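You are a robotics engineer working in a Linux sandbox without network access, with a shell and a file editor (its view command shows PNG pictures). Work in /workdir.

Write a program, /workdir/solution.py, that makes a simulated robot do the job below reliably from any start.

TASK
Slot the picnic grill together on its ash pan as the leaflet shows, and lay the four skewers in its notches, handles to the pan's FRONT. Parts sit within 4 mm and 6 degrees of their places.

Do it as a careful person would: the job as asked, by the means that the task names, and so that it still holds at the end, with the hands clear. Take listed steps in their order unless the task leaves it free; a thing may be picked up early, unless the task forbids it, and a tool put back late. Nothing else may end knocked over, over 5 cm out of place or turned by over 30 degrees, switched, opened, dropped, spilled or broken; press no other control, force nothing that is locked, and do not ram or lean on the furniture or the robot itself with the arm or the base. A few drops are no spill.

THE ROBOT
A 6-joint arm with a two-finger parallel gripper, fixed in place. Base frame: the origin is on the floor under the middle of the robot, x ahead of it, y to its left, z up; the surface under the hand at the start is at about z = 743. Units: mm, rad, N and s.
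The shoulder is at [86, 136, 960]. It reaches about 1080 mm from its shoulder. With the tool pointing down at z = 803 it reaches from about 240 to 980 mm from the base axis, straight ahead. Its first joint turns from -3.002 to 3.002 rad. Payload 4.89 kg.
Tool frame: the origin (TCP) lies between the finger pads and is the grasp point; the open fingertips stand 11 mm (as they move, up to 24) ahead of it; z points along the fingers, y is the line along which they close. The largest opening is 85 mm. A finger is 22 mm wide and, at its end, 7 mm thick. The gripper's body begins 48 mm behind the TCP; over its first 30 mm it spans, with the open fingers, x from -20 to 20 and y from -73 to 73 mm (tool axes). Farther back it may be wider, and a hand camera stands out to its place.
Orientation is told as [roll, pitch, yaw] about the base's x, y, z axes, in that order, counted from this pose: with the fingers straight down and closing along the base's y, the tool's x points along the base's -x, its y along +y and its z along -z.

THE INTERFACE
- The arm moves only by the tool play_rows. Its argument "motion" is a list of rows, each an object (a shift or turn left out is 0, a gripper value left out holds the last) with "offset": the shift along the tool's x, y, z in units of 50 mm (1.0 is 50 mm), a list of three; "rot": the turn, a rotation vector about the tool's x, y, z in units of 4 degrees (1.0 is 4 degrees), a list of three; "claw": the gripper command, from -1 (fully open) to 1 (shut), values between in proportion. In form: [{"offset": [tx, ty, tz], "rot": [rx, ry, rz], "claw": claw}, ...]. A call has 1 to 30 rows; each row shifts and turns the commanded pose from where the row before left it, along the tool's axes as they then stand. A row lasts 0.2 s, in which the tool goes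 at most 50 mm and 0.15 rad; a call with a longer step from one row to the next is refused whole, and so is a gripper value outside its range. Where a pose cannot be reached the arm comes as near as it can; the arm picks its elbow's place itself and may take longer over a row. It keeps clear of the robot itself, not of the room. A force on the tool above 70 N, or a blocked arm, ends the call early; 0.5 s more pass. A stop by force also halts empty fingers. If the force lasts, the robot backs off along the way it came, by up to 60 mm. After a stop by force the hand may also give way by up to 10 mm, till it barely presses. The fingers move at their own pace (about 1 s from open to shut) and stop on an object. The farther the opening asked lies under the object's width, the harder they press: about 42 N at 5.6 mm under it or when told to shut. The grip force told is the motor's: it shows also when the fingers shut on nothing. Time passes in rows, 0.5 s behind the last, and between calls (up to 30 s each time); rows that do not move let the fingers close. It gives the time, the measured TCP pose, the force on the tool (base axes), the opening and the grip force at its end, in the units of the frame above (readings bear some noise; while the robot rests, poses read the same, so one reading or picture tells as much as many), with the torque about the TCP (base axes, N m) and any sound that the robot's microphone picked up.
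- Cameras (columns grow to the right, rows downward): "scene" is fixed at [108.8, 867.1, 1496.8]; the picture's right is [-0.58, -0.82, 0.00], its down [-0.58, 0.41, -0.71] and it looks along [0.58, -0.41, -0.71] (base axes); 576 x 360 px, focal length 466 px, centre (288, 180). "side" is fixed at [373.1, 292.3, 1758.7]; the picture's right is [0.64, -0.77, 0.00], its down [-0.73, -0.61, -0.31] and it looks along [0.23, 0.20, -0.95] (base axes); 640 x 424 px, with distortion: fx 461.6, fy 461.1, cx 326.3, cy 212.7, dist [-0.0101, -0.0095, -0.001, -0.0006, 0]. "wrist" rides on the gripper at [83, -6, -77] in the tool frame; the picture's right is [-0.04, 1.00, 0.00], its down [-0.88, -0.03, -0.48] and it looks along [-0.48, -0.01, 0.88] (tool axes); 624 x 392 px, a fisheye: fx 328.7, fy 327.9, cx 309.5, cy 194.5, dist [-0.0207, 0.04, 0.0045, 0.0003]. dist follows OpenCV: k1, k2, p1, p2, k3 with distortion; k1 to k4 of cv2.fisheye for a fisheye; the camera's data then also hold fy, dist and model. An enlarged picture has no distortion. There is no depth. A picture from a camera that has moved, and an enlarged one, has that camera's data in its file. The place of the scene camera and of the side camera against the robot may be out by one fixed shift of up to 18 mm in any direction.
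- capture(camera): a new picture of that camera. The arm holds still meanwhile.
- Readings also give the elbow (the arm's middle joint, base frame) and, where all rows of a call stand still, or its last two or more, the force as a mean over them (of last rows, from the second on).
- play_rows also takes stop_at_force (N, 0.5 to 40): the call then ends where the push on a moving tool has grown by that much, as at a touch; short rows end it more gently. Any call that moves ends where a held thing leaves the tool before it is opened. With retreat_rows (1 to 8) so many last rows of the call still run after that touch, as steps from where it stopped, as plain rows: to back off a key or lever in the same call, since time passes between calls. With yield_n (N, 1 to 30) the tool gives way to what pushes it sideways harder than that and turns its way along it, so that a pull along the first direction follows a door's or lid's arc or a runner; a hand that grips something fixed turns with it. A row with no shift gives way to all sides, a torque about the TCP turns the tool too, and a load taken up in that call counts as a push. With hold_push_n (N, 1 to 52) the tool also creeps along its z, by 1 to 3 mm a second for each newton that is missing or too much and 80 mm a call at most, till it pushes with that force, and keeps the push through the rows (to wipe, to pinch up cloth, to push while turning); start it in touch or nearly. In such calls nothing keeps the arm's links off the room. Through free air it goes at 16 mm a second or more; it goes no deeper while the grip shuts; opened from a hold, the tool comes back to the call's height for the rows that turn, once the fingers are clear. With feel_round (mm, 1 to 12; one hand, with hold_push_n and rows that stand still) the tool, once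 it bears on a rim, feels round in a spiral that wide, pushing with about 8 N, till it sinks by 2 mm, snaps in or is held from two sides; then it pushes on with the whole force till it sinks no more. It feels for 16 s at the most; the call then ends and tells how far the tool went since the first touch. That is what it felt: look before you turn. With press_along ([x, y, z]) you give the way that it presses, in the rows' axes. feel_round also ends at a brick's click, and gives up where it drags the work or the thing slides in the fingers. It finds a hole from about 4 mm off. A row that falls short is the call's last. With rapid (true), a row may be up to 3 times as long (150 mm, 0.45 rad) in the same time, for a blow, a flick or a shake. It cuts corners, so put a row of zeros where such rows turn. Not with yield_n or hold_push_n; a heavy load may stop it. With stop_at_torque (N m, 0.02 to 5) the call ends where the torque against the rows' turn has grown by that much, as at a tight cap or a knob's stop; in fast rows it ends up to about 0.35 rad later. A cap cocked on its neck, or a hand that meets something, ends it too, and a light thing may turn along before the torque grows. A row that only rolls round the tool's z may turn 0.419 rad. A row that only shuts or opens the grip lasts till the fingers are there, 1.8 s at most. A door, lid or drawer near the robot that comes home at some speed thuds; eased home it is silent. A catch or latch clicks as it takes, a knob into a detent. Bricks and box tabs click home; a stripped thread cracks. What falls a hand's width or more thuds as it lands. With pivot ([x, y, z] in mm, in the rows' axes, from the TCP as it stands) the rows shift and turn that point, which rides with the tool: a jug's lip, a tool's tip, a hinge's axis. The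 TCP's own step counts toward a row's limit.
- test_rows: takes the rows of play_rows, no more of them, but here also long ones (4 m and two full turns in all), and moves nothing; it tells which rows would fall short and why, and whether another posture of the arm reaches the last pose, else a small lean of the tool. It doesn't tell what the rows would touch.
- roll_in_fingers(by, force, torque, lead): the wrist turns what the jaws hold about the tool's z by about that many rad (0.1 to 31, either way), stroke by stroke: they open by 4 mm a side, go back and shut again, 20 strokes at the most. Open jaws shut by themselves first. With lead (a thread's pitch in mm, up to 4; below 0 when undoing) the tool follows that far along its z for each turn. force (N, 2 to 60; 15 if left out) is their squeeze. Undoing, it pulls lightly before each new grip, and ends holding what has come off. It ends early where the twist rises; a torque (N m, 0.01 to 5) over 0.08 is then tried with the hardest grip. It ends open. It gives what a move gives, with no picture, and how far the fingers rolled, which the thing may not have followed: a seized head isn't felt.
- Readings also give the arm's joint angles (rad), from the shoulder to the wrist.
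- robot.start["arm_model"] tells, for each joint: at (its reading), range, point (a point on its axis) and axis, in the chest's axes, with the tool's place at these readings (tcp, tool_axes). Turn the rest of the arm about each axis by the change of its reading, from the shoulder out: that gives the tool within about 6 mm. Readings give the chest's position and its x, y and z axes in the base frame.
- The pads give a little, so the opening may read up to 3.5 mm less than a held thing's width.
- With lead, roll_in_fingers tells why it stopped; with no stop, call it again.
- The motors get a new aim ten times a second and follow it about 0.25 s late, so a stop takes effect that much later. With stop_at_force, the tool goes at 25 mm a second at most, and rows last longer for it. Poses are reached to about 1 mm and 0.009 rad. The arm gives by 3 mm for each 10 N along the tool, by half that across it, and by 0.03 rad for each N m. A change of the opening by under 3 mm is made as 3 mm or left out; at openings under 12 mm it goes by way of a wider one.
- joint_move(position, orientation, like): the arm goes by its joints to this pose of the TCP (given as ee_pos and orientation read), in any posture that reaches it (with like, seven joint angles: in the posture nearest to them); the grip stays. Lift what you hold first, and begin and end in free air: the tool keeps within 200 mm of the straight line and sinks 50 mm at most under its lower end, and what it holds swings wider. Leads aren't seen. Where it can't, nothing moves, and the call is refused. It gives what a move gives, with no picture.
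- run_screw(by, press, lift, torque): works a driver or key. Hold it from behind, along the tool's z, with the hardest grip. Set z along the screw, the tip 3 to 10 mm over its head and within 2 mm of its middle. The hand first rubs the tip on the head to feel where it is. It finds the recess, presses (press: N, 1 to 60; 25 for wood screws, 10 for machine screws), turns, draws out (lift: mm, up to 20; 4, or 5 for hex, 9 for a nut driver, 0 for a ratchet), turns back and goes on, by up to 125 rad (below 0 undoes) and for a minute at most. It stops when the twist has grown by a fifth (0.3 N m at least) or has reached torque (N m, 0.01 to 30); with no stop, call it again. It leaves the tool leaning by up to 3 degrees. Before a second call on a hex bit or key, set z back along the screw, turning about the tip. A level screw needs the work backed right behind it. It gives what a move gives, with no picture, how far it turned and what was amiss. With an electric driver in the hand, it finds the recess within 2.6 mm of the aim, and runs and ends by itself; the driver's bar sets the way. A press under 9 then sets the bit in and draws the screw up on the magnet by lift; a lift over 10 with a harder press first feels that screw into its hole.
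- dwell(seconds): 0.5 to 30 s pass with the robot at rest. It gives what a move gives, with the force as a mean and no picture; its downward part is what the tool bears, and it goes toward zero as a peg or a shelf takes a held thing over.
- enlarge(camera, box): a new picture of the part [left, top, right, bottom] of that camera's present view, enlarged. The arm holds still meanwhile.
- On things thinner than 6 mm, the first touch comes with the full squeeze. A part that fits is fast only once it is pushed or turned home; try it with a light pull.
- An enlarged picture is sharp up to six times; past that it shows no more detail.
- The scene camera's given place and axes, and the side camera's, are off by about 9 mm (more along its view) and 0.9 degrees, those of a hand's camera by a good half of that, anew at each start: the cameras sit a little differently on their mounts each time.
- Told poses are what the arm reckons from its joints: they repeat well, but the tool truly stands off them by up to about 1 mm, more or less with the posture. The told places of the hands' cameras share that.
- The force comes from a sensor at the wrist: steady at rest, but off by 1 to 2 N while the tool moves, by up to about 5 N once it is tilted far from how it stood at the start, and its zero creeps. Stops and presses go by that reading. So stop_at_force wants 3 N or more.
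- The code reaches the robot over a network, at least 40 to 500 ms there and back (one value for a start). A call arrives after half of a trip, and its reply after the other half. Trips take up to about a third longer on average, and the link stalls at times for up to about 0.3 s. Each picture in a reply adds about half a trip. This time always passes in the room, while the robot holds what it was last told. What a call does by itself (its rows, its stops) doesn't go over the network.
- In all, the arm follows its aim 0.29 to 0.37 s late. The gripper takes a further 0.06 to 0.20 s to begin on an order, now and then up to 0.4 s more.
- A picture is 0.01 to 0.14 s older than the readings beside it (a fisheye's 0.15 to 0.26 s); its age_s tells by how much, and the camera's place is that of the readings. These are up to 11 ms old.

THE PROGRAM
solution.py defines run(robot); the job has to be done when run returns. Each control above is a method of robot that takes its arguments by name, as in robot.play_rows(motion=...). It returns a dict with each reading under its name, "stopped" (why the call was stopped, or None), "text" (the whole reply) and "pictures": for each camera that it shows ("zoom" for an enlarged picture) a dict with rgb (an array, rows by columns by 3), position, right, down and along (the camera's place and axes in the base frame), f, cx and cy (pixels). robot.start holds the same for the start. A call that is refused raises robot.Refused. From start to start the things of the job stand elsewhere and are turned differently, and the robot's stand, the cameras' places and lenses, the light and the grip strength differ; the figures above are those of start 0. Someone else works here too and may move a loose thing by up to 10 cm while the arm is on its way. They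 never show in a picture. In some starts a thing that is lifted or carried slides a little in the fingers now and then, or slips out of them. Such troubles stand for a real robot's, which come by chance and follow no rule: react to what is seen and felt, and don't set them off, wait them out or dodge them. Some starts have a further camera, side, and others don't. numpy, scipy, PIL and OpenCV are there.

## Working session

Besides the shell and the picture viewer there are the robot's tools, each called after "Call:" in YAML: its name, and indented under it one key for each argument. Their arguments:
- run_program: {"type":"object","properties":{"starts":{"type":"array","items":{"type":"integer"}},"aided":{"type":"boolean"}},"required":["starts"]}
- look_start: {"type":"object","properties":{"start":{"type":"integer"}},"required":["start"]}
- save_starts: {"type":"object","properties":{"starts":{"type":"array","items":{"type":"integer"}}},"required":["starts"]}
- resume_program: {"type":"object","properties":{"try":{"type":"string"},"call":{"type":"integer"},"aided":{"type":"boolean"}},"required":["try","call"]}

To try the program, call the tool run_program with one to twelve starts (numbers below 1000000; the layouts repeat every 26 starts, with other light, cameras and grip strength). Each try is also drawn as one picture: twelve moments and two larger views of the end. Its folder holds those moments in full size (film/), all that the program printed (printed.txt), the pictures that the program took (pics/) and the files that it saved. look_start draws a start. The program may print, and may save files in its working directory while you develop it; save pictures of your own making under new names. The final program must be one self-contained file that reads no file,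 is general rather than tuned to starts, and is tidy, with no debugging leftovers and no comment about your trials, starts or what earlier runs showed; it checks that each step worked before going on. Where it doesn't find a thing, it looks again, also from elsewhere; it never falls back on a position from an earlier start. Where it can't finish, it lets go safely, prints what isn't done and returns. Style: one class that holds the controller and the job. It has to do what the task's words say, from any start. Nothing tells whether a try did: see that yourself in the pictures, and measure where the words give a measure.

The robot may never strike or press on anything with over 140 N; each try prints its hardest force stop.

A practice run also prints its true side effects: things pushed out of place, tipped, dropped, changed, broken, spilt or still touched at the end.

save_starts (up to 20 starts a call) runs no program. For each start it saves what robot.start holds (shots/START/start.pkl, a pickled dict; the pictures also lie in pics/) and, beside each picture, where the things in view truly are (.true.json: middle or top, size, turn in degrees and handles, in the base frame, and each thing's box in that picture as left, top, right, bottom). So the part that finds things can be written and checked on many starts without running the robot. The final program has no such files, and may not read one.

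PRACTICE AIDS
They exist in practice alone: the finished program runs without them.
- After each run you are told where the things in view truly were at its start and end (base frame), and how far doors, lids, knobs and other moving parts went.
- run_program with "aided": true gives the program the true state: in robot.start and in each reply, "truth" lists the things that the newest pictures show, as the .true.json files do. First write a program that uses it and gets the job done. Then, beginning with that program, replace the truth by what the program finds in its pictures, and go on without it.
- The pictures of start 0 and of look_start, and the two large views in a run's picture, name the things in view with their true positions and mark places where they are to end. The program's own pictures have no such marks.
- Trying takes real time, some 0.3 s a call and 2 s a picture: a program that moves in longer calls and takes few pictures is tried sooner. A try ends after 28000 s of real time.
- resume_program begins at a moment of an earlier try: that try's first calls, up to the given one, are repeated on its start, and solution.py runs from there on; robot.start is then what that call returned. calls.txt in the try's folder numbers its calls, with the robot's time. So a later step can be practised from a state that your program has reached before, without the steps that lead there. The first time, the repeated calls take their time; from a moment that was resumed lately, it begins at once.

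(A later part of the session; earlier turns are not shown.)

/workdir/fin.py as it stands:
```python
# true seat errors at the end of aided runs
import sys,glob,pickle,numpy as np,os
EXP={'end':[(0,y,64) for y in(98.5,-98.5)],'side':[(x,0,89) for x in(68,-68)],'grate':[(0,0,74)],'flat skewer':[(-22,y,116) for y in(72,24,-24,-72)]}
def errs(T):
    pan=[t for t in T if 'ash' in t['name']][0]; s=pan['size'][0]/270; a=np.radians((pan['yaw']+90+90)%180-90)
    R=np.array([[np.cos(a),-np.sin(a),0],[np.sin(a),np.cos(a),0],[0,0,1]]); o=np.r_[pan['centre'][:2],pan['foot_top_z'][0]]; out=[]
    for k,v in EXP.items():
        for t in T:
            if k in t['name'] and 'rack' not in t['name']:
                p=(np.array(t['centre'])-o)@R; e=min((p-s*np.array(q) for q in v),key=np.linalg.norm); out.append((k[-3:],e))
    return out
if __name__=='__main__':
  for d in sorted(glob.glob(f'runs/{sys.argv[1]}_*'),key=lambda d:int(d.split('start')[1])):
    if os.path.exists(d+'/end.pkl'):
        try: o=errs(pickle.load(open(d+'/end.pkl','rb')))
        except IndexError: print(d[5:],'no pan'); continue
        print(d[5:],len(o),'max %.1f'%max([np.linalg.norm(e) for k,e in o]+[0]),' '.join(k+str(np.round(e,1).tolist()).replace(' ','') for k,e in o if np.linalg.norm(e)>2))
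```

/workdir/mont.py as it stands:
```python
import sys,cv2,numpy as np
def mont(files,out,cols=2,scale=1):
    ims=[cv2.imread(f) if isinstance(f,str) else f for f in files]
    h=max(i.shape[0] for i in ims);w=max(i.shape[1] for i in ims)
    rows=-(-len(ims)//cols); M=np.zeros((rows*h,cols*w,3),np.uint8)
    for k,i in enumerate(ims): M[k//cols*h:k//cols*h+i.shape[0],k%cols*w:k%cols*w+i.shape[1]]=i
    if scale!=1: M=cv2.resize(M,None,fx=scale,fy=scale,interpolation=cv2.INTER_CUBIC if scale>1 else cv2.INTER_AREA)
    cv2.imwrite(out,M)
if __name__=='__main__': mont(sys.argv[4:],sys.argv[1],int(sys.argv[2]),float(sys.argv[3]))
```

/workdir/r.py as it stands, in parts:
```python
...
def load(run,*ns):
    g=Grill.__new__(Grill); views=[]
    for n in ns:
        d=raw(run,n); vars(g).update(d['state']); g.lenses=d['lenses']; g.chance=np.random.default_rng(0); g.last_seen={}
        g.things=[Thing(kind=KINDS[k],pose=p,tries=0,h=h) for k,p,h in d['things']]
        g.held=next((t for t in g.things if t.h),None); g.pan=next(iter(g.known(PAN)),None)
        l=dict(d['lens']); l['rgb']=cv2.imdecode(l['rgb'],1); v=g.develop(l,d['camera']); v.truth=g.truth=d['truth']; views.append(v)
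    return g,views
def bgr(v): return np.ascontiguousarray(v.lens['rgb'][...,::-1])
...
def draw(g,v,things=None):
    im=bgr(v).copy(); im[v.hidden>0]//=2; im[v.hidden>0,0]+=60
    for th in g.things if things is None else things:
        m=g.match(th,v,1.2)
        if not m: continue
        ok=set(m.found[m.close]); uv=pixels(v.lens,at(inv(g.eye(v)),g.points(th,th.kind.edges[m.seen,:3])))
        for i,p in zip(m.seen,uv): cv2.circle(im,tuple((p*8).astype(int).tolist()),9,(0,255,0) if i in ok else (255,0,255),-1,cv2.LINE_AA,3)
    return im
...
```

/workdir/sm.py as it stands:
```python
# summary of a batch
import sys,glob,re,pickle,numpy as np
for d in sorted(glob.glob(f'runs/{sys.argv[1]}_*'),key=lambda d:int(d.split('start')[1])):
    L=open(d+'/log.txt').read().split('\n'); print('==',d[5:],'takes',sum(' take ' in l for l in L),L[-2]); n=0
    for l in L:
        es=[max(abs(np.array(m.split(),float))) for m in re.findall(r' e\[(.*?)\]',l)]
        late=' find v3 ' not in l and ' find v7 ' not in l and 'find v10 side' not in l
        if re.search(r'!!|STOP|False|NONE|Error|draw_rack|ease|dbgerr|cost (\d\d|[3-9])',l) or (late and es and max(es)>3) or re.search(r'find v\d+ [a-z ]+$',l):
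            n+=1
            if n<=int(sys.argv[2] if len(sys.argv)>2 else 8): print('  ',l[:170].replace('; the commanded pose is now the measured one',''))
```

Call:
run_program:
  starts: [53,55,57,58,59,60,61,62,63,64,67,68]
  aided: true

```text
start 53: the program ran to its end; ended at 985 s after 335 calls; force stops 0; side effects: none; picture: runs/016_start53/film.png
truly, at the start (base frame, mm): steel ash pan middle [639.0, 414.0, 755.0], turned -84.0 degrees; black end plate middle [584.0, 855.0, 805.0], turned -1.0 degrees; red side plate middle [587.0, 736.0, 780.0], turned 19.0 degrees; black end plate middle [583.0, 791.0, 805.0], turned -1.0 degrees; red side plate middle [581.0, 666.0, 780.0], turned 179.0 degrees; fire grate middle [641.0, 50.0, 761.0], turned -178.0 degrees; flat skewer middle [635.0, 230.0, 762.0], turned -88.0 degrees; flat skewer middle [645.0, 199.0, 762.0], turned -89.0 degrees; flat skewer middle [637.0, 165.0, 762.0], turned -88.0 degrees; flat skewer middle [649.0, 138.0, 762.0], turned -89.0 degrees; skewer board middle [639.0, 117.0, 749.0], turned -88.0 degrees
truly, at the end (base frame, mm): steel ash pan middle [640.0, 414.0, 755.0], turned -84.0 degrees; black end plate middle [630.0, 510.0, 800.0], turned 6.0 degrees; red side plate middle [574.0, 407.0, 825.0], turned 96.0 degrees; black end plate middle [650.0, 318.0, 800.0], turned -174.0 degrees; red side plate middle [707.0, 421.0, 825.0], turned 96.0 degrees; fire grate middle [640.0, 415.0, 810.0], turned 96.0 degrees; flat skewer middle [615.0, 434.0, 851.0], turned -84.0 degrees; flat skewer middle [609.0, 482.0, 851.0], turned -84.0 degrees; flat skewer middle [624.0, 341.0, 851.0], turned -84.0 degrees; flat skewer middle [620.0, 388.0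, 851.0], turned -83.0 degrees; picnic grill leaflet middle [976.0, 488.0, 870.0], turned -96.0 degrees; skewer board middle [639.0, 117.0, 749.0], turned -88.0 degrees; plate rack middle [582.0, 763.0, 753.0], turned -91.0 degrees
The grill is built and the four skewers lie in its notches.

start 55: the program ran to its end; ended at 902 s after 329 calls; force stops 0; side effects: none; picture: runs/016_start55/film.png
truly, at the start (base frame, mm): steel ash pan middle [673.0, 334.0, 755.0], turned -87.0 degrees; black end plate middle [651.0, 707.0, 803.0], turned -1.0 degrees; red side plate middle [650.0, 587.0, 779.0], turned -1.0 degrees; black end plate middle [651.0, 646.0, 803.0], turned -1.0 degrees; red side plate middle [650.0, 506.0, 779.0], turned 5.0 degrees; fire grate middle [685.0, -64.0, 761.0], turned -177.0 degrees; flat skewer middle [651.0, 173.0, 742.0], turned 91.0 degrees; flat skewer middle [670.0, 93.0, 762.0], turned -90.0 degrees; flat skewer middle [695.0, 62.0, 762.0], turned -85.0 degrees; flat skewer middle [693.0, 25.0, 762.0], turned -87.0 degrees; skewer board middle [693.0, 9.0, 749.0], turned -87.0 degrees
truly, at the end (base frame, mm): steel ash pan middle [672.0, 334.0, 755.0], turned -87.0 degrees; black end plate middle [668.0, 428.0, 798.0], turned 3.0 degrees; red side plate middle [737.0, 338.0, 822.0], turned -87.0 degrees; black end plate middle [677.0, 241.0, 798.0], turned -177.0 degrees; red side plate middle [607.0, 332.0, 822.0], turned -87.0 degrees; fire grate middle [672.0, 333.0, 808.0], turned 93.0 degrees; flat skewer middle [651.0, 173.0, 742.0], turned 91.0 degrees; flat skewer middle [647.0, 402.0, 848.0], turned -87.0 degrees; flat skewer middle [649.0, 356.0, 848.0], turned -87.0 degrees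; flat skewer middle [651.0, 310.0, 848.0], turned -87.0 degrees; plate rack middle [651.0, 621.0, 753.0], turned -90.0 degrees; picnic grill leaflet middle [1005.0, 364.0, 870.0], turned -99.0 degrees
Not done: skewer; 1 skewer(s) couldn't be seated.

start 57: the simulator could not run this start; take another

start 58: the simulator could not run this start; take another

start 59: the program ran to its end; ended at 996 s after 393 calls; force stops 0; side effects: none; picture: runs/016_start59/film.png
truly, at the start (base frame, mm): steel ash pan middle [682.0, 290.0, 756.0], turned -85.0 degrees; black end plate middle [585.0, 689.0, 808.0], turned 13.0 degrees; red side plate middle [615.0, 562.0, 782.0], turned 13.0 degrees; black end plate middle [601.0, 624.0, 808.0], turned 13.0 degrees; red side plate middle [631.0, 497.0, 782.0], turned 13.0 degrees; fire grate middle [686.0, -99.0, 762.0], turned -175.0 degrees; flat skewer middle [677.0, 130.0, 760.0], turned -101.0 degrees; flat skewer middle [686.0, 68.0, 762.0], turned -82.0 degrees; flat skewer middle [691.0, 32.0, 762.0], turned -82.0 degrees; flat skewer middle [696.0, -4.0, 762.0], turned -82.0 degrees; skewer board middle [698.0, -21.0, 749.0], turned -82.0 degrees
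truly, at the end (base frame, mm): steel ash pan middle [684.0, 290.0, 756.0], turned -86.0 degrees; black end plate middle [677.0, 391.0, 803.0], turned 4.0 degrees; red side plate middle [615.0, 285.0, 829.0], turned -86.0 degrees; black end plate middle [691.0, 190.0, 803.0], turned -176.0 degrees; red side plate middle [754.0, 295.0, 829.0], turned -86.0 degrees; fire grate middle [685.0, 290.0, 813.0], turned -86.0 degrees; flat skewer middle [636.0, 126.0, 751.0], turned -129.0 degrees; flat skewer middle [658.0, 362.0, 856.0], turned -86.0 degrees; flat skewer middle [662.0, 313.0, 856.0], turned -86.0 degrees; flat skewer middle [665.0, 263.0, 856.0], turned -86.0 degrees; picnic grill leaflet middle [996.0, 306.0, 870.0], turned -67.0 degrees; plate rack middle [607.0, 596.0, 754.0], turned -77.0 degrees
Not done: skewer; 1 skewer(s) couldn't be seated.

start 60: the program ran to its end; ended at 978 s after 411 calls; force stops 0; side effects: none; picture: runs/016_start60/film.png
truly, at the start (base frame, mm): steel ash pan middle [567.0, 319.0, 750.0], turned -80.0 degrees; black end plate middle [576.0, 722.0, 801.0], turned -6.0 degrees; red side plate middle [562.0, 596.0, 776.0], turned 174.0 degrees; black end plate middle [569.0, 658.0, 801.0], turned -6.0 degrees; red side plate middle [537.0, 539.0, 776.0], turned 157.0 degrees; fire grate middle [624.0, -79.0, 757.0], turned -179.0 degrees; flat skewer middle [592.0, 116.0, 758.0], turned -92.0 degrees; flat skewer middle [608.0, 72.0, 758.0], turned -87.0 degrees; flat skewer middle [610.0, 38.0, 758.0], turned -87.0 degrees; flat skewer middle [609.0, 12.0, 758.0], turned -86.0 degrees; skewer board middle [612.0, -11.0, 745.0], turned -87.0 degrees
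truly, at the end (base frame, mm): steel ash pan middle [568.0, 319.0, 750.0], turned -80.0 degrees; black end plate middle [552.0, 416.0, 796.0], turned 10.0 degrees; red side plate middle [636.0, 331.0, 821.0], turned 100.0 degrees; black end plate middle [586.0, 223.0, 796.0], turned -170.0 degrees; red side plate middle [502.0, 307.0, 821.0], turned -80.0 degrees; fire grate middle [569.0, 319.0, 806.0], turned 100.0 degrees; flat skewer middle [536.0, 386.0, 848.0], turned -80.0 degrees; flat skewer middle [544.0, 339.0, 848.0], turned -80.0 degrees; flat skewer middle [550.0, 292.0, 848.0], turned -81.0 degrees; flat skewer middle [559.0, 244.0, 848.0], turned -81.0 degrees; picnic grill leaflet middle [898.0, 342.0, 865.0], turned -90.0 degrees; plate rack middle [566.0, 631.0, 749.0], turned -96.0 degrees
The grill is built and the four skewers lie in its notches.

start 61: the program ran to its end; ended at 901 s after 311 calls; force stops 0; side effects: none; picture: runs/016_start61/film.png
truly, at the start (base frame, mm): steel ash pan middle [627.0, 190.0, 764.0], turned -81.0 degrees; black end plate middle [652.0, 606.0, 813.0], turned 0.0 degrees; red side plate middle [652.0, 484.0, 789.0], turned -165.0 degrees; black end plate middle [652.0, 544.0, 813.0], turned 0.0 degrees; red side plate middle [652.0, 421.0, 789.0], turned 180.0 degrees; fire grate middle [593.0, -186.0, 770.0], turned 177.0 degrees; flat skewer middle [608.0, 7.0, 770.0], turned -93.0 degrees; flat skewer middle [596.0, -32.0, 770.0], turned -99.0 degrees; flat skewer middle [604.0, -64.0, 770.0], turned -93.0 degrees; flat skewer middle [603.0, -94.0, 770.0], turned -89.0 degrees
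truly, at the end (base frame, mm): steel ash pan middle [627.0, 189.0, 764.0], turned -81.0 degrees; black end plate middle [612.0, 283.0, 808.0], turned 9.0 degrees; red side plate middle [691.0, 200.0, 832.0], turned 99.0 degrees; black end plate middle [642.0, 96.0, 808.0], turned -171.0 degrees; red side plate middle [563.0, 179.0, 832.0], turned -81.0 degrees; fire grate middle [627.0, 188.0, 818.0], turned -81.0 degrees; flat skewer middle [617.0, 118.0, 858.0], turned -81.0 degrees; flat skewer middle [610.0, 162.0, 858.0], turned -81.0 degrees; flat skewer middle [595.0, 254.0, 858.0], turned -81.0 degrees; flat skewer middle [603.0, 208.0, 858.0], turned -81.0 degrees; plate rack middle [652.0, 517.0, 762.0], turned -90.0 degrees; picnic grill leaflet middle [958.0, 150.0, 879.0], turned -112.0 degrees; skewer board middle [601.0, -117.0, 758.0], turned -93.0 degrees
The grill is built and the four skewers lie in its notches.

start 62: the program ran to its end; ended at 726 s after 300 calls; force stops 0; side effects: none; picture: runs/016_start62/film.png
truly, at the start (base frame, mm): steel ash pan middle [586.0, 283.0, 759.0], turned -81.0 degrees; black end plate middle [603.0, 683.0, 809.0], turned -5.0 degrees; red side plate middle [593.0, 559.0, 785.0], turned 175.0 degrees; black end plate middle [598.0, 619.0, 809.0], turned -5.0 degrees; red side plate middle [579.0, 522.0, 785.0], turned 166.0 degrees; fire grate middle [646.0, -74.0, 766.0], turned -174.0 degrees; flat skewer middle [628.0, 100.0, 767.0], turned -84.0 degrees; flat skewer middle [632.0, 68.0, 767.0], turned -84.0 degrees; flat skewer middle [635.0, 37.0, 767.0], turned -84.0 degrees; flat skewer middle [638.0, 6.0, 767.0], turned -84.0 degrees; plate rack middle [596.0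, 593.0, 758.0], turned -95.0 degrees
truly, at the end (base frame, mm): steel ash pan middle [586.0, 283.0, 759.0], turned -81.0 degrees; black end plate middle [571.0, 379.0, 804.0], turned 9.0 degrees; red side plate middle [521.0, 272.0, 829.0], turned 99.0 degrees; black end plate middle [602.0, 188.0, 804.0], turned -171.0 degrees; red side plate middle [653.0, 294.0, 829.0], turned 99.0 degrees; fire grate middle [587.0, 282.0, 814.0], turned -81.0 degrees; flat skewer middle [577.0, 210.0, 855.0], turned -80.0 degrees; flat skewer middle [555.0, 350.0, 855.0], turned -81.0 degrees; flat skewer middle [562.0, 303.0, 855.0], turned -81.0 degrees; flat skewer middle [569.0, 257.0, 855.0], turned -81.0 degrees; picnic grill leaflet middle [915.0, 275.0, 874.0], turned -86.0 degrees; plate rack middle [596.0, 593.0, 758.0], turned -95.0 degrees; skewer board middle [640.0, -9.0, 754.0], turned -84.0 degrees
The grill is built and the four skewers lie in its notches.

start 63: the program ran to its end; ended at 823 s after 314 calls; force stops 0; side effects: none; picture: runs/016_start63/film.png
truly, at the start (base frame, mm): steel ash pan middle [683.0, 264.0, 751.0], turned -90.0 degrees; black end plate middle [685.0, 657.0, 800.0], turned -178.0 degrees; red side plate middle [689.0, 539.0, 776.0], turned 174.0 degrees; black end plate middle [695.0, 599.0, 800.0], turned -6.0 degrees; red side plate middle [682.0, 477.0, 776.0], turned 174.0 degrees; fire grate middle [693.0, -121.0, 757.0], turned 179.0 degrees; flat skewer middle [674.0, 57.0, 758.0], turned -90.0 degrees; flat skewer middle [695.0, 25.0, 758.0], turned -91.0 degrees; flat skewer middle [695.0, -7.0, 758.0], turned -91.0 degrees; flat skewer middle [694.0, -39.0, 758.0], turned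 -91.0 degrees; skewer board middle [694.0, -55.0, 745.0], turned -91.0 degrees
truly, at the end (base frame, mm): steel ash pan middle [683.0, 264.0, 751.0], turned -90.0 degrees; black end plate middle [682.0, 359.0, 796.0], turned 0.0 degrees; red side plate middle [617.0, 264.0, 820.0], turned 91.0 degrees; black end plate middle [684.0, 170.0, 796.0], turned -180.0 degrees; red side plate middle [749.0, 265.0, 820.0], turned -89.0 degrees; fire grate middle [683.0, 265.0, 805.0], turned 91.0 degrees; flat skewer middle [663.0, 195.0, 846.0], turned -89.0 degrees; flat skewer middle [664.0, 241.0, 846.0], turned -89.0 degrees; flat skewer middle [662.0, 333.0, 846.0], turned -89.0 degrees; flat skewer middle [661.0, 287.0, 846.0], turned -89.0 degrees; picnic grill leaflet middle [959.0, 301.0, 867.0], turned -90.0 degrees; plate rack middle [692.0, 574.0, 750.0], turned -96.0 degrees
The grill is built and the four skewers lie in its notches.

start 64: the program ran to its end; ended at 943 s after 317 calls; force stops 0; side effects: none; picture: runs/016_start64/film.png
truly, at the start (base frame, mm): steel ash pan middle [621.0, 312.0, 764.0], turned -83.0 degrees; black end plate middle [628.0, 730.0, 817.0], turned 178.0 degrees; red side plate middle [639.0, 583.0, 791.0], turned 160.0 degrees; black end plate middle [609.0, 673.0, 817.0], turned -162.0 degrees; red side plate middle [621.0, 523.0, 791.0], turned 178.0 degrees; fire grate middle [656.0, -95.0, 770.0], turned -168.0 degrees; flat skewer middle [615.0, 102.0, 770.0], turned -78.0 degrees; flat skewer middle [623.0, 67.0, 770.0], turned -78.0 degrees; flat skewer middle [626.0, 33.0, 770.0], turned -81.0 degrees; flat skewer middle [637.0, -5.0, 770.0], turned -78.0 degrees; plate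 rack middle [624.0, 628.0, 763.0], turned -92.0 degrees
truly, at the end (base frame, mm): steel ash pan middle [621.0, 311.0, 764.0], turned -83.0 degrees; black end plate middle [608.0, 413.0, 812.0], turned 7.0 degrees; red side plate middle [550.0, 303.0, 838.0], turned 97.0 degrees; black end plate middle [633.0, 209.0, 812.0], turned -173.0 degrees; red side plate middle [691.0, 321.0, 838.0], turned -83.0 degrees; fire grate middle [621.0, 313.0, 823.0], turned 97.0 degrees; flat skewer middle [594.0, 334.0, 866.0], turned -83.0 degrees; flat skewer middle [601.0, 284.0, 866.0], turned -83.0 degrees; flat skewer middle [607.0, 235.0, 866.0], turned -83.0 degrees; flat skewer middle [589.0, 384.0, 866.0], turned -83.0 degrees; plate rack middle [624.0, 628.0, 763.0], turned -92.0 degrees; picnic grill leaflet middle [991.0, 324.0, 878.0], turned -92.0 degrees
The grill is built and the four skewers lie in its notches.

start 67: the program did not end by itself; ended at 98 s after 38 calls; force stops 0; side effects: none; picture: runs/016_start67/film.png
truly, at the start (base frame, mm): steel ash pan middle [698.0, 257.0, 764.0], turned -96.0 degrees; black end plate middle [676.0, 686.0, 817.0], turned -7.0 degrees; red side plate middle [659.0, 553.0, 791.0], turned 173.0 degrees; black end plate middle [667.0, 618.0, 817.0], turned -7.0 degrees; red side plate middle [650.0, 485.0, 791.0], turned 173.0 degrees; fire grate middle [648.0, -135.0, 770.0], turned 178.0 degrees; flat skewer middle [643.0, 64.0, 770.0], turned -101.0 degrees; flat skewer middle [654.0, 25.0, 770.0], turned -92.0 degrees; flat skewer middle [637.0, -10.0, 770.0], turned -96.0 degrees; flat skewer middle [652.0, -46.0, 770.0], turned -92.0 degrees; skewer board middle [651.0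, -62.0, 757.0], turned -92.0 degrees
truly, at the end (base frame, mm): steel ash pan middle [698.0, 257.0, 764.0], turned -96.0 degrees; black end plate middle [676.0, 686.0, 817.0], turned -7.0 degrees; red side plate middle [659.0, 553.0, 791.0], turned 173.0 degrees; black end plate middle [667.0, 618.0, 817.0], turned -7.0 degrees; red side plate middle [650.0, 485.0, 791.0], turned 173.0 degrees; fire grate middle [648.0, -135.0, 770.0], turned 178.0 degrees; flat skewer middle [643.0, 64.0, 770.0], turned -101.0 degrees; flat skewer middle [654.0, 25.0, 770.0], turned -92.0 degrees; flat skewer middle [637.0, -10.0, 770.0], turned -96.0 degrees; flat skewer middle [652.0, -46.0, 770.0], turned -92.0 degrees; skewer board middle [651.0, -62.0, 757.0], turned -92.0 degrees; picnic grill leaflet middle [999.0, 228.0, 877.0], turned -96.0 degrees

start 68: the program ran to its end; ended at 813 s after 335 calls; force stops 0; side effects: none; picture: runs/016_start68/film.png
truly, at the start (base frame, mm): steel ash pan middle [669.0, 235.0, 759.0], turned -85.0 degrees; black end plate middle [671.0, 638.0, 811.0], turned 2.0 degrees; red side plate middle [688.0, 508.0, 786.0], turned 160.0 degrees; black end plate middle [672.0, 575.0, 811.0], turned -178.0 degrees; red side plate middle [677.0, 440.0, 786.0], turned -178.0 degrees; fire grate middle [629.0, -176.0, 764.0], turned -176.0 degrees; flat skewer middle [615.0, 21.0, 764.0], turned -86.0 degrees; flat skewer middle [607.0, -6.0, 764.0], turned -85.0 degrees; flat skewer middle [635.0, -41.0, 764.0], turned -83.0 degrees; flat skewer middle [623.0, -86.0, 764.0], turned -86.0 degrees; skewer board middle [624.0, -103.0, 751.0], turned -86.0 degrees
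truly, at the end (base frame, mm): steel ash pan middle [671.0, 234.0, 759.0], turned -85.0 degrees; black end plate middle [662.0, 335.0, 806.0], turned 5.0 degrees; red side plate middle [601.0, 227.0, 832.0], turned 95.0 degrees; black end plate middle [680.0, 132.0, 806.0], turned -175.0 degrees; red side plate middle [741.0, 240.0, 832.0], turned -85.0 degrees; fire grate middle [671.0, 233.0, 816.0], turned -85.0 degrees; flat skewer middle [651.0, 206.0, 860.0], turned -85.0 degrees; flat skewer middle [656.0, 158.0, 860.0], turned -85.0 degrees; flat skewer middle [641.0, 306.0, 860.0], turned -85.0 degrees; flat skewer middle [647.0, 257.0, 860.0], turned -85.0 degrees; picnic grill leaflet middle [973.0, 209.0, 873.0], turned -100.0 degrees; plate rack middle [674.0, 543.0, 757.0], turned -88.0 degrees
The grill is built and the four skewers lie in its notches.
```

```bash
cd /workdir; python3 sm.py 016 9; python3 fin.py 016
```

```text
== 016_start53 takes 10 984#335 END cpu 112 mem 414
   214#60 take end plate True cost 8.8 G[-50 0 98] z[0.78 0.00 -0.62] open 28 spare 3 off[0.4 -0.1 -0.6] w2.0 g18.7 F[1.3 -0.3 -1.5] 
   727#234 !! ['stopped in row 7: the held thing left the tool'] [552.1, 219.2, 843.8]
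   727#234 travel STOP [20 -205 -76] F[0.1 -0.8 -0.2] 
   727#234 put False left[19.7 -205.1 -21.0] F[0.1 -0.8 -0.2] held False 
== 016_start55 takes 8 901#329 END cpu 116 mem 413
   569#189 plan NONE ske s0.61 t1/2 e[-1.2 -0.6 1.4] y0.2 
   636#217 plan NONE ske s0.61 t1/2 e[-1.2 -0.6 1.4] y0.2 
   701#245 plan NONE ske s0.61 t1/2 e[-1.2 -0.6 1.4] y0.2 
   768#273 plan NONE ske s0.61 t1/2 e[-1.2 -0.6 1.4] y0.2 
   779#277 plan NONE ske s0.66 t1/2 e[1.0 -0.2 0.8] y0.3 
   787#281 plan NONE ske s0.66 t1/2 e[1.0 -0.2 0.8] y0.3 
   798#285 plan NONE ske s0.61 t1/2 e[1.2 -0.3 1.2] y0.3 
   806#289 plan NONE ske s0.61 t1/2 e[1.2 -0.3 1.2] y0.3 
   817#293 plan NONE ske s0.63 t1/2 e[1.1 -0.2 1.0] y0.3 
== 016_start57 takes 0 68#32 find v13 end plate end s0.64 t1/1 e[-0.6 0.0 -0.4] y0.4; end s0.77 t1/1 e[0.1 0.9 -0.2] y0.4 cpu28
== 016_start58 takes 0 66#32 find v13 end plate end s0.60 t2/1 e[-0.4 0.8 0.1] y0.6; end s0.64 t1/1 e[-1.2 0.2 0.3] y0.6 
== 016_start59 takes 10 995#393 END cpu 127 mem 417
   224#68 feel STOP [-0 0 29] F[0.0 -0.8 -3.6] M[0.14, -0.03, 0.04] 
   443#151 !! ['stopped in row 17: the held thing left the tool'] [614.2, 561.2, 910.2]
   443#151 travel STOP [-0 274 -35] F[-0.4 -0.5 -0.8] 
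   443#151 put False left[-0.4 274.4 73.3] F[-0.4 -0.5 -0.8] held False 
   733#271 confirm v69 False ash s0.40 t0/0 e[0.6 0.6 -0.7] y-0.3  
   837#314 take skewer True cost 3.3 G[-119 0 19] z[0.30 0.00 -0.96] open 24 spare 198 off[0.6 -0.0 -1.5] w14.5 g25.9 F[-0.3 -0.8 0.0] 
   856#325 check_grip v86 ske s0.10 t30/50 e[-14.6 34.9 26.3] y1.0 G[-119.4 0.0 19.5] z[0.30 0.00 -0.96] 
   859#326 !! ['stopped in row 7: the held thing left the tool'] [546.7, 207.1, 926.4]
   859#326 travel STOP [-0 0 15] F[-0.7 -1.6 -0.3] 
== 016_start60 takes 11 978#411 END cpu 126 mem 416
   757#298 feel STOP [-0 1 12] F[0.4 0.4 -0.3] M[-0.05, 0.07, 0.03] 
   770#306 feel STOP [0 1 11] F[0.6 0.4 -0.5] M[-0.04, 0.12, 0.03] 
   784#314 feel STOP [-0 1 12] F[0.3 0.1 -0.1] M[0.01, 0.08, 0.0] 
   797#322 feel STOP [1 0 12] F[0.4 0.6 0.0] M[-0.05, 0.08, 0.04] 
   823#337 confirm v81 False ske s0.00 t0/4 e[4.2 -4.6 -5.9] y1.8 seat[3.2 -0.1 0.2] a0.7 
   823#337 confirm v81 True ske s0.48 t4/4 e[0.9 2.4 -16.5] y1.6 seat[1.1 7.4 -10.4] a4.2 
   892#370 confirm v90 True ske s0.47 t8/4 e[-0.6 20.5 -16.4] y14.1 seat[-1.1 7.8 -13.3] a8.6 
   902#374 confirm v92 False ske s0.26 t8/4 e[-0.6 20.5 -16.4] y14.1 seat[-1.1 7.8 -13.3] a8.6 
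== 016_start61 takes 9 900#311 END cpu 102 mem 437
== 016_start62 takes 9 726#300 END cpu 111 mem 414
== 016_start63 takes 9 823#314 END cpu 101 mem 435
   352#119 check_grip v36 sid s0.79 t14/14 e[1.1 2.7 3.5] y-0.3 G[-0.5 0.0 37.9] z[-0.00 0.00 -1.00] 
   428#148 check_grip v41 sid s0.82 t28/28 e[1.7 0.5 3.2] y-0.3 G[1.3 0.0 36.8] z[-0.00 0.00 -1.00] 
   732#273 check_grip v65 ske s0.38 t0/0 e[-0.7 0.9 3.2] y0.5 G[-81.0 -5.5 16.6] z[0.01 0.31 -0.95] 
== 016_start64 takes 9 942#317 END cpu 104 mem 437
== 016_start67 takes 0 74#32 find v13 end plate end s0.64 t2/1 e[1.0 -0.0 -0.4] y-0.6; end s0.75 t2/1 e[1.3 0.2 0.1] y-0.6 
== 016_start68 takes 10 813#335 END cpu 107 mem 411
   245#95 feel STOP [-0 -0 22] F[0.0 -0.3 -3.4] M[-0.13, 0.06, 0.07] 
   266#103 feel STOP [-1 0 18] F[0.4 0.1 -2.7] M[-0.03, 0.11, 0.0] 
   286#111 feel STOP [1 -0 21] F[-0.4 0.9 -2.9] M[-0.1, -0.06, -0.01] 
   308#119 feel STOP [-0 -0 27] F[-1.1 0.4 -2.8] M[-0.04, -0.11, -0.02] 
   683#276 feel STOP [0 -0 11] F[0.3 0.5 0.6] M[-0.08, 0.09, 0.0] 
   685#277 take skewer False cost 3.2 G[-21 0 13] z[0.00 0.00 -1.00] open 16 spare 265 off[-0.5 -0.0 -66.3] w15.6 g0.1 F[-0.1 0.4 -0.3] 
   725#294 take skewer True cost 3.2 G[-21 0 13] z[0.00 0.00 -1.00] open 16 spare 273 off[-0.6 -1.4 0.2] w8.1 g20.9 F[-0.1 0.4 -0.3] 
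016_start53 9 max 2.1 wer[-2.1,0.2,0.1]
016_start55 9 max 139.5 wer[-8.5,-91.4,-105.0]
016_start59 9 max 140.9 wer[-36.8,-86.4,-105.0] wer[2.2,-0.1,-0.0]
016_start60 9 max 2.1 wer[2.0,-0.2,0.4]
016_start61 9 max 1.2 
016_start62 9 max 1.6 
016_start63 9 max 2.2 wer[2.2,0.1,0.3]
016_start64 9 max 2.1 ate[0.2,2.0,0.7]
016_start68 9 max 1.6 
```

```bash
cd /workdir && sed -n '/^7[0-9][0-9]#/,$p' runs/016_start59/log.txt | grep -v "seat\[.*a0\.\|True ash" | cut -c1-170 | head -24; echo; sed -n '/^7[0-9][0-9]#/,$p' runs/016_start60/log.txt | grep -v "True ash" | cut -c1-170 | head -42; echo; sed -n '/^2[0-9][0-9]#/,/^4[0-9][0-9]#/p' runs/016_start68/log.txt | cut -c1-170 | head -20; sed -n '/^6[0-9][0-9]#/,/^73[0-9]#/p' runs/016_start68/log.txt | cut -c1-170 | grep -v "seat\[.*a0\.\|True ash"
```

```text
701#256 take skewer True cost 0.4 G[-87 0 13] z[0.00 0.00 -1.00] open 20 spare 219 off[-1.0 1.3 -0.6] w13.9 g26.1 F[-0.8 -0.7 -0.3] 
712#261 check_grip v67 ske s0.60 t0/0 e[0.5 0.2 0.2] y-0.2 G[-86.9 0.0 13.7] z[0.00 0.00 -1.00] 
721#264 put True left[0.4 0.3 0.7] F[-1.0 -0.5 -0.6] held True 
733#271 confirm v69 False ash s0.40 t0/0 e[0.6 0.6 -0.7] y-0.3  
745#277 find v72 ash pan ash s0.59 t0/0 e[0.1 -0.0 -0.0] y-0.3 
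757#281 confirm v74 True ske s0.71 t0/0 e[-0.4 0.4 -0.3] y-0.6  
776#288 take skewer True cost 0.1 G[-87 0 13] z[0.00 0.00 -1.00] open 28 spare 183 off[1.3 1.2 -0.5] w13.9 g25.2 F[-1.1 -0.4 -0.9] 
787#293 check_grip v76 ske s0.54 t1/1 e[0.7 0.4 -0.1] y0.2 G[-88.0 0.0 13.5] z[0.00 0.00 -1.00] 
795#296 put True left[-0.3 -0.7 0.2] F[-1.1 -0.7 -0.7] held True 
818#307 confirm v80 True ske s0.53 t2/1 e[-0.8 -0.3 -0.1] y-0.2  
837#314 take skewer True cost 3.3 G[-119 0 19] z[0.30 0.00 -0.96] open 24 spare 198 off[0.6 -0.0 -1.5] w14.5 g25.9 F[-0.3 -0.8 0.0] 
856#325 check_grip v86 ske s0.10 t30/50 e[-14.6 34.9 26.3] y1.0 G[-119.4 0.0 19.5] z[0.30 0.00 -0.96] 
859#326 !! ['stopped in row 7: the held thing left the tool; the commanded pose is now the measured one'] [546.7, 207.1, 926.4]
859#326 travel STOP [-0 0 15] F[-0.7 -1.6 -0.3] 
859#326 put False left[-0.5 0.2 50.1] F[-0.7 -1.6 -0.3] held False 
872#333 confirm v88 False ash s0.39 t0/0 e[0.0 0.2 -0.1] y-0.2  
883#339 find v91 ash pan ash s0.50 t0/0 e[0.2 -0.2 -0.0] y-0.3 
900#345 find v94 skewer ske s0.86 t1/2 e[-0.6 -0.1 0.3] y-0.6 
900#345 plan NONE ske s0.86 t1/2 e[-0.6 -0.1 0.3] y-0.6 
911#349 confirm v96 True ske s0.79 t1/2 e[0.1 0.5 -0.5] y-0.6  
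911#349 plan NONE ske s0.79 t1/2 e[0.1 0.5 -0.5] y-0.6 
918#353 plan NONE ske s0.79 t1/2 e[0.1 0.5 -0.5] y-0.6 
927#357 confirm v100 True ske s0.79 t1/2 e[-0.2 0.2 -0.1] y-0.6  
927#357 plan NONE ske s0.79 t1/2 e[-0.2 0.2 -0.1] y-0.6 

709#279 confirm v67 True ske s0.73 t0/0 e[0.2 0.2 -0.4] y-0.2 seat[-0.2 0.3 -0.3] a0.7 
709#279 confirm v67 True ske s0.72 t1/0 e[-0.5 0.5 0.3] y-1.1 seat[-0.0 0.5 0.4] a0.9 
709#279 confirm v67 True ske s0.74 t0/0 e[1.8 0.7 0.1] y-0.2 seat[3.2 -0.1 0.2] a0.7 
718#283 confirm v69 True ske s0.81 t0/0 e[0.6 -0.5 0.5] y-0.6  
738#290 take skewer True cost 0.1 G[-85 0 13] z[0.00 0.00 -1.00] open 27 spare 187 off[2.6 0.6 -0.1] w13.6 g31.1 F[1.0 0.7 0.1] 
749#295 check_grip v71 ske s0.53 t0/0 e[0.3 -0.3 0.2] y0.4 G[-85.9 0.0 13.1] z[0.00 0.00 -1.00] 
757#298 feel STOP [-0 1 12] F[0.4 0.4 -0.3] M[-0.05, 0.07, 0.03] 
763#303 check_grip v73 ske s0.49 t1/1 e[0.7 0.2 -0.5] y0.4 G[-87.0 0.0 13.4] z[-0.02 0.00 -1.00] 
770#306 feel STOP [0 1 11] F[0.6 0.4 -0.5] M[-0.04, 0.12, 0.03] 
776#311 check_grip v75 ske s0.43 t4/3 e[1.5 0.3 0.6] y-0.4 G[-87.2 0.0 12.7] z[-0.08 0.00 -1.00] 
784#314 feel STOP [-0 1 12] F[0.3 0.1 -0.1] M[0.01, 0.08, 0.0] 
790#319 check_grip v77 ske s0.62 t3/3 e[0.7 0.7 0.6] y0.3 G[-86.1 0.0 12.5] z[-0.13 0.00 -0.99] 
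797#322 feel STOP [1 0 12] F[0.4 0.6 0.0] M[-0.05, 0.08, 0.04] 
803#327 check_grip v79 ske s0.53 t1/3 e[1.2 -0.3 -0.1] y0.5 G[-86.1 0.0 12.5] z[-0.13 0.00 -0.99] 
811#330 put True left[-0.4 3.4 3.8] F[-0.1 0.3 -0.2] held True 
823#337 confirm v81 True ske s0.75 t0/0 e[-1.5 -0.1 -0.6] y-0.2 seat[-2.3 0.6 -0.5] a0.9 
823#337 confirm v81 True ske s0.71 t0/0 e[1.6 0.9 -0.5] y-1.1 seat[1.8 0.8 -0.4] a0.7 
823#337 confirm v81 False ske s0.00 t0/4 e[4.2 -4.6 -5.9] y1.8 seat[3.2 -0.1 0.2] a0.7 
823#337 confirm v81 True ske s0.48 t4/4 e[0.9 2.4 -16.5] y1.6 seat[1.1 7.4 -10.4] a4.2 
835#343 find v84 skewer ske s0.69 t4/4 e[0.5 -0.0 0.5] y-1.1 
849#347 confirm v86 True ske s0.77 t3/4 e[0.5 0.2 0.1] y-1.1 seat[0.4 5.3 6.2] a5.0 
863#353 take skewer True cost 0.4 G[-85 0 13] z[0.00 0.00 -1.00] open 27 spare 300 off[-1.6 -1.3 -1.9] w13.6 g30.8 F[0.6 0.6 -0.0] 
871#359 check_grip v88 ske s0.64 t0/2 e[1.3 0.4 -0.1] y-0.1 G[-83.6 0.0 14.0] z[0.00 0.00 -1.00] 
879#362 put True left[0.3 -0.1 0.8] F[0.6 1.0 0.0] held True 
892#370 confirm v90 True ske s0.71 t0/0 e[-0.2 -0.0 -0.4] y-0.2 seat[-0.6 0.4 -0.3] a0.7 
892#370 confirm v90 True ske s0.70 t0/0 e[0.7 0.6 -0.3] y-1.0 seat[1.2 0.6 -0.2] a0.6 
892#370 confirm v90 True ske s0.47 t8/4 e[-0.6 20.5 -16.4] y14.1 seat[-1.1 7.8 -13.3] a8.6 
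892#370 confirm v90 True ske s0.74 t0/0 e[0.4 0.1 -0.6] y-0.1 seat[0.9 -0.5 -0.5] a0.7 
902#374 confirm v92 False ske s0.26 t8/4 e[-0.6 20.5 -16.4] y14.1 seat[-1.1 7.8 -13.3] a8.6 
911#378 confirm v94 True ske s0.74 t0/0 e[0.5 0.1 -0.3] y-0.2 seat[-0.2 0.5 -0.2] a0.8 
911#378 confirm v94 True ske s0.71 t0/0 e[1.1 0.7 -0.0] y-1.1 seat[1.5 0.6 0.1] a0.7 
911#378 confirm v94 True ske s0.76 t0/0 e[0.6 0.3 -0.6] y-0.1 seat[0.8 -0.4 -0.5] a0.8 
923#384 find v97 skewer ske s0.68 t4/4 e[0.5 0.2 0.3] y-0.5 
934#388 confirm v99 True ske s0.82 t4/4 e[0.2 0.5 0.1] y-0.4 seat[-3.6 -12.0 3.2] a16.5 
950#395 take skewer True cost 0.1 G[-85 0 13] z[0.00 0.00 -1.00] open 27 spare 276 off[0.1 0.1 -0.1] w13.6 g30.7 F[0.9 0.1 0.0] 
956#400 check_grip v101 ske s0.68 t0/1 e[1.6 0.1 0.1] y0.6 G[-84.8 0.0 13.0] z[0.00 0.00 -1.00] 
964#403 put True left[-0.3 0.1 -0.1] F[1.4 0.0 2.4] held True 
978#411 confirm v103 True ske s0.71 t0/0 e[1.0 0.1 -0.3] y-0.2 seat[-0.5 0.5 -0.2] a0.8 
978#411 confirm v103 True ske s0.70 t1/0 e[-0.2 0.5 0.6] y-1.1 seat[0.2 0.7 0.7] a0.9 
978#411 confirm v103 True ske s0.75 t0/0 e[1.4 0.2 -0.5] y-0.1 seat[0.7 -0.4 -0.4] a0.7 
978#411 confirm v103 True ske s0.72 t0/0 e[1.5 0.7 0.2] y-0.7 seat[1.9 0.5 0.3] a0.3 
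978#411 END cpu 126 mem 416

207#80 confirm v30 True end s0.65 t2/2 e[-0.5 1.2 -0.3] y-0.2  
222#87 take end plate True cost 0.2 G[0 0 96] z[0.00 0.00 -1.00] open 32 spare 83 off[0.4 1.3 -0.5] w2.1 g15.9 F[0.3 -0.4 -0.1] 
238#92 check_grip v31 end s0.85 t1/1 e[-1.0 1.1 -0.0] y-0.1 G[-0.1 0.0 96.8] z[0.00 0.00 -1.00] 
245#95 feel STOP [-0 -0 22] F[0.0 -0.3 -3.4] M[-0.13, 0.06, 0.07] 
258#100 check_grip v32 end s0.85 t5/5 e[-0.1 0.9 0.7] y0.2 G[-2.2 0.0 96.0] z[0.09 0.00 -1.00] 
266#103 feel STOP [-1 0 18] F[0.4 0.1 -2.7] M[-0.03, 0.11, 0.0] 
280#108 check_grip v33 end s0.86 t11/11 e[-1.1 0.7 0.5] y0.2 G[2.3 0.0 95.1] z[-0.10 0.00 -0.99] 
286#111 feel STOP [1 -0 21] F[-0.4 0.9 -2.9] M[-0.1, -0.06, -0.01] 
300#116 check_grip v34 end s0.84 t11/12 e[-0.6 0.7 0.5] y0.1 G[6.5 0.0 94.2] z[-0.29 0.00 -0.96] 
308#119 feel STOP [-0 -0 27] F[-1.1 0.4 -2.8] M[-0.04, -0.11, -0.02] 
321#124 check_grip v35 end s0.84 t1/0 e[-0.6 1.0 0.8] y0.2 G[6.5 0.0 94.2] z[-0.29 0.00 -0.96] 
329#127 put True left[0.9 -1.7 0.5] F[-1.4 1.9 -2.0] held True 
343#135 confirm v37 True ash s0.55 t0/0 e[-0.1 0.2 -0.7] y0.2  
343#135 confirm v37 True end s0.67 t1/1 e[0.0 -0.4 0.1] y0.2 seat[0.8 0.1 0.3] a1.1 
343#135 confirm v37 True end s0.66 t2/1 e[0.5 1.0 -1.4] y0.4 seat[1.0 0.9 -1.2] a1.7 
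353#139 confirm v39 True sid s0.73 t0/0 e[-0.7 1.5 -0.6] y-0.3  
370#146 take side plate True cost 0.2 G[0 0 45] z[-0.18 0.00 -0.98] open 22 spare 203 off[-0.5 -0.2 0.2] w2.1 g16.0 F[-0.4 1.5 0.4] 
383#150 check_grip v40 sid s0.72 t0/0 e[0.6 -0.8 0.4] y0.2 G[-0.4 0.0 44.4] z[-0.18 0.00 -0.98] 
392#153 put True left[0.5 -0.4 0.0] F[-0.1 0.2 -2.7] held True 
406#161 confirm v42 True ash s0.54 t0/0 e[-0.1 0.4 -0.5] y0.2  
608#246 confirm v61 True ske s0.67 t0/0 e[-0.5 0.6 -0.3] y-0.0  
629#253 take skewer True cost 0.1 G[-88 0 13] z[0.00 0.00 -1.00] open 28 spare 184 off[-0.0 -0.1 1.4] w14.1 g21.0 F[-0.0 0.6 0.1] 
640#258 check_grip v63 ske s0.44 t0/1 e[-1.9 0.6 0.5] y0.3 G[-87.9 0.0 12.4] z[0.00 0.00 -1.00] 
648#261 put True left[0.2 0.6 -0.2] F[0.3 -0.3 0.7] held True 
669#272 confirm v67 True ske s0.70 t0/0 e[-0.3 0.2 -0.5] y-0.3  
683#276 feel STOP [0 -0 11] F[0.3 0.5 0.6] M[-0.08, 0.09, 0.0] 
685#277 take skewer False cost 3.2 G[-21 0 13] z[0.00 0.00 -1.00] open 16 spare 265 off[-0.5 -0.0 -66.3] w15.6 g0.1 F[-0.1 0.4 -0.3] 
707#287 confirm v71 True ske s0.65 t0/0 e[0.0 0.8 -0.1] y-0.0  
725#294 take skewer True cost 3.2 G[-21 0 13] z[0.00 0.00 -1.00] open 16 spare 273 off[-0.6 -1.4 0.2] w8.1 g20.9 F[-0.1 0.4 -0.3] 
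736#299 check_grip v73 ske s0.71 t1/1 e[-0.1 0.7 0.6] y0.2 G[-20.6 0.0 13.0] z[0.00 0.00 -1.00] 
```

```bash
cd /workdir && python3 - <<'E'
from r import *
import os
ims=[]
n55=len(glob.glob('runs/016_start55/v*.pkl'))
for run,n in (('016_start55',n55-2),('016_start55',n55-3),('016_start59',80),('016_start59',96),('016_start60',71),('016_start60',81),('016_start68',67),('016_start68',31),('016_start59',68)):
    g,(v,)=load(run,n); ims.append(draw(g,v) if n in(68,) else bgr(v))
mont(ims,'pics/a.png',3,0.75)
E
```

```text
(no output)
```

View /workdir/pics/a.png

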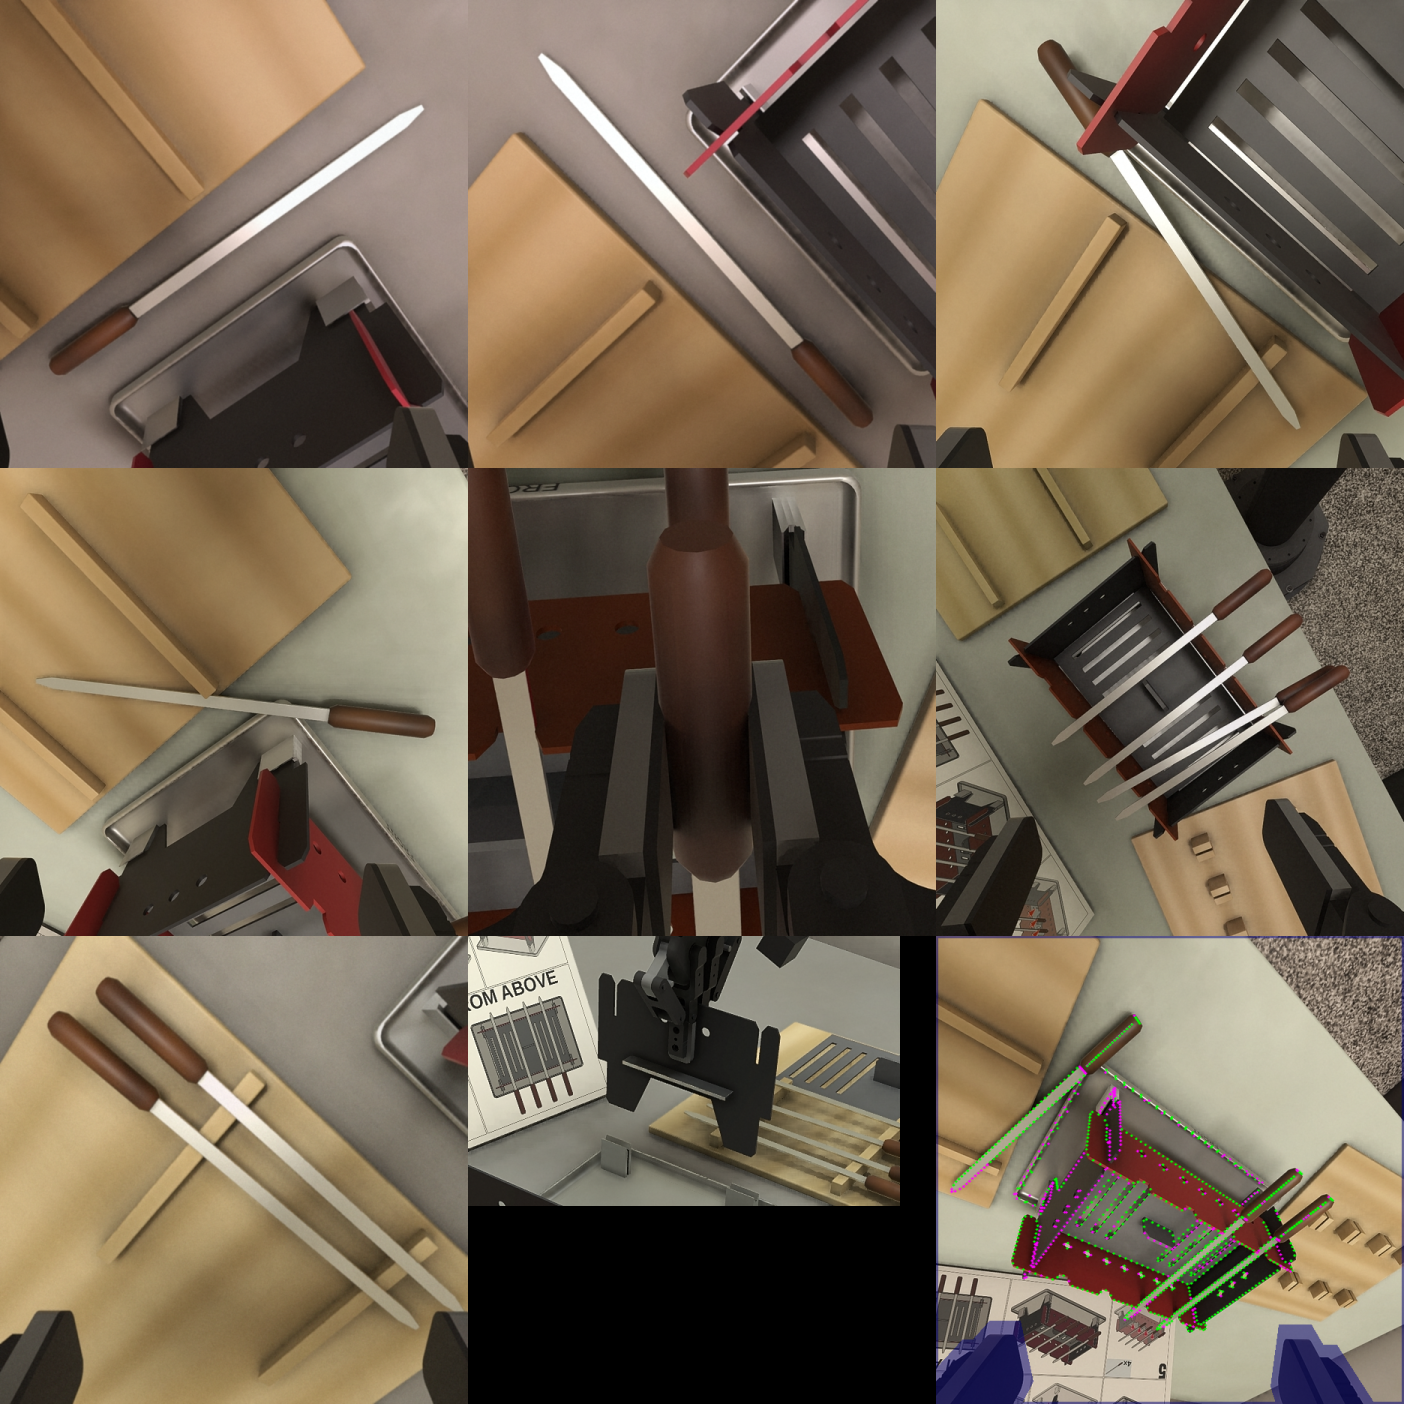

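```bash
cd /workdir && cat > t10.py <<'E'
import glob,pickle,numpy as np,sys
for d in sorted(sum((glob.glob(f'runs/{a}_*') for a in sys.argv[1:]),[])):
    last={}; held=None; since={}
    for f in sorted(glob.glob(d+'/v*.pkl')):
        v=pickle.load(open(f,'rb'))
        for t in v['truth']:
            k=t['name']
            if k in('steel ash pan','skewer board','plate rack','picnic grill leaflet'):
                if k in last and np.linalg.norm(np.subtract(t['centre'],last[k]))>6: print(d[5:],f[-8:-4],k,last[k],t['centre'])
                last[k]=t['centre']
E
python3 t10.py 014 015 016; grep -c "False" runs/01[456]*/log.txt | grep -v ":0"; grep -h "False" runs/01[456]*/log.txt | grep confirm | cut -c1-120
```

```text
014_start22 v046 skewer board [568.0, 19.0, 758.0] [567.0, -6.0, 758.0]
015_start26 v056 skewer board [694.0, 134.0, 754.0] [697.0, 150.0, 754.0]
015_start26 v060 steel ash pan [692.0, 457.0, 762.0] [692.0, 464.0, 762.0]
015_start30 v046 skewer board [654.0, 4.0, 743.0] [655.0, 10.0, 743.0]
015_start40 v026 plate rack [719.0, 659.0, 758.0] [710.0, 654.0, 758.0]
runs/014_start22/log.txt:2
runs/015_start26/log.txt:7
runs/015_start30/log.txt:3
runs/015_start50/log.txt:1
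runs/016_start53/log.txt:1
runs/016_start59/log.txt:4
runs/016_start60/log.txt:2
runs/016_start68/log.txt:1
1142#309 confirm v70 False ske s0.05 t0/56 e[3.0 -53.2 6.2] y-4.3  
2040#533 confirm v72 False ske s0.00 t1/2 e[18.0 -35.5 0.1] y16.0  
2129#576 confirm v85 False ske s0.81 t0/0 e[-14.4 -20.0 0.2] y17.4  
2217#619 confirm v98 False ske s0.13 t0/0 e[-18.4 11.6 0.1] y16.5  
1825#450 confirm v61 False ske s0.20 t0/0 e[-14.7 -1.6 0.7] y5.8  
1921#490 confirm v74 False ske s0.36 t0/0 e[-8.4 -0.1 0.7] y6.1  
733#271 confirm v69 False ash s0.40 t0/0 e[0.6 0.6 -0.7] y-0.3  
872#333 confirm v88 False ash s0.39 t0/0 e[0.0 0.2 -0.1] y-0.2  
823#337 confirm v81 False ske s0.00 t0/4 e[4.2 -4.6 -5.9] y1.8 seat[3.2 -0.1 0.2] a0.7 
902#374 confirm v92 False ske s0.26 t8/4 e[-0.6 20.5 -16.4] y14.1 seat[-1.1 7.8 -13.3] a8.6 
```

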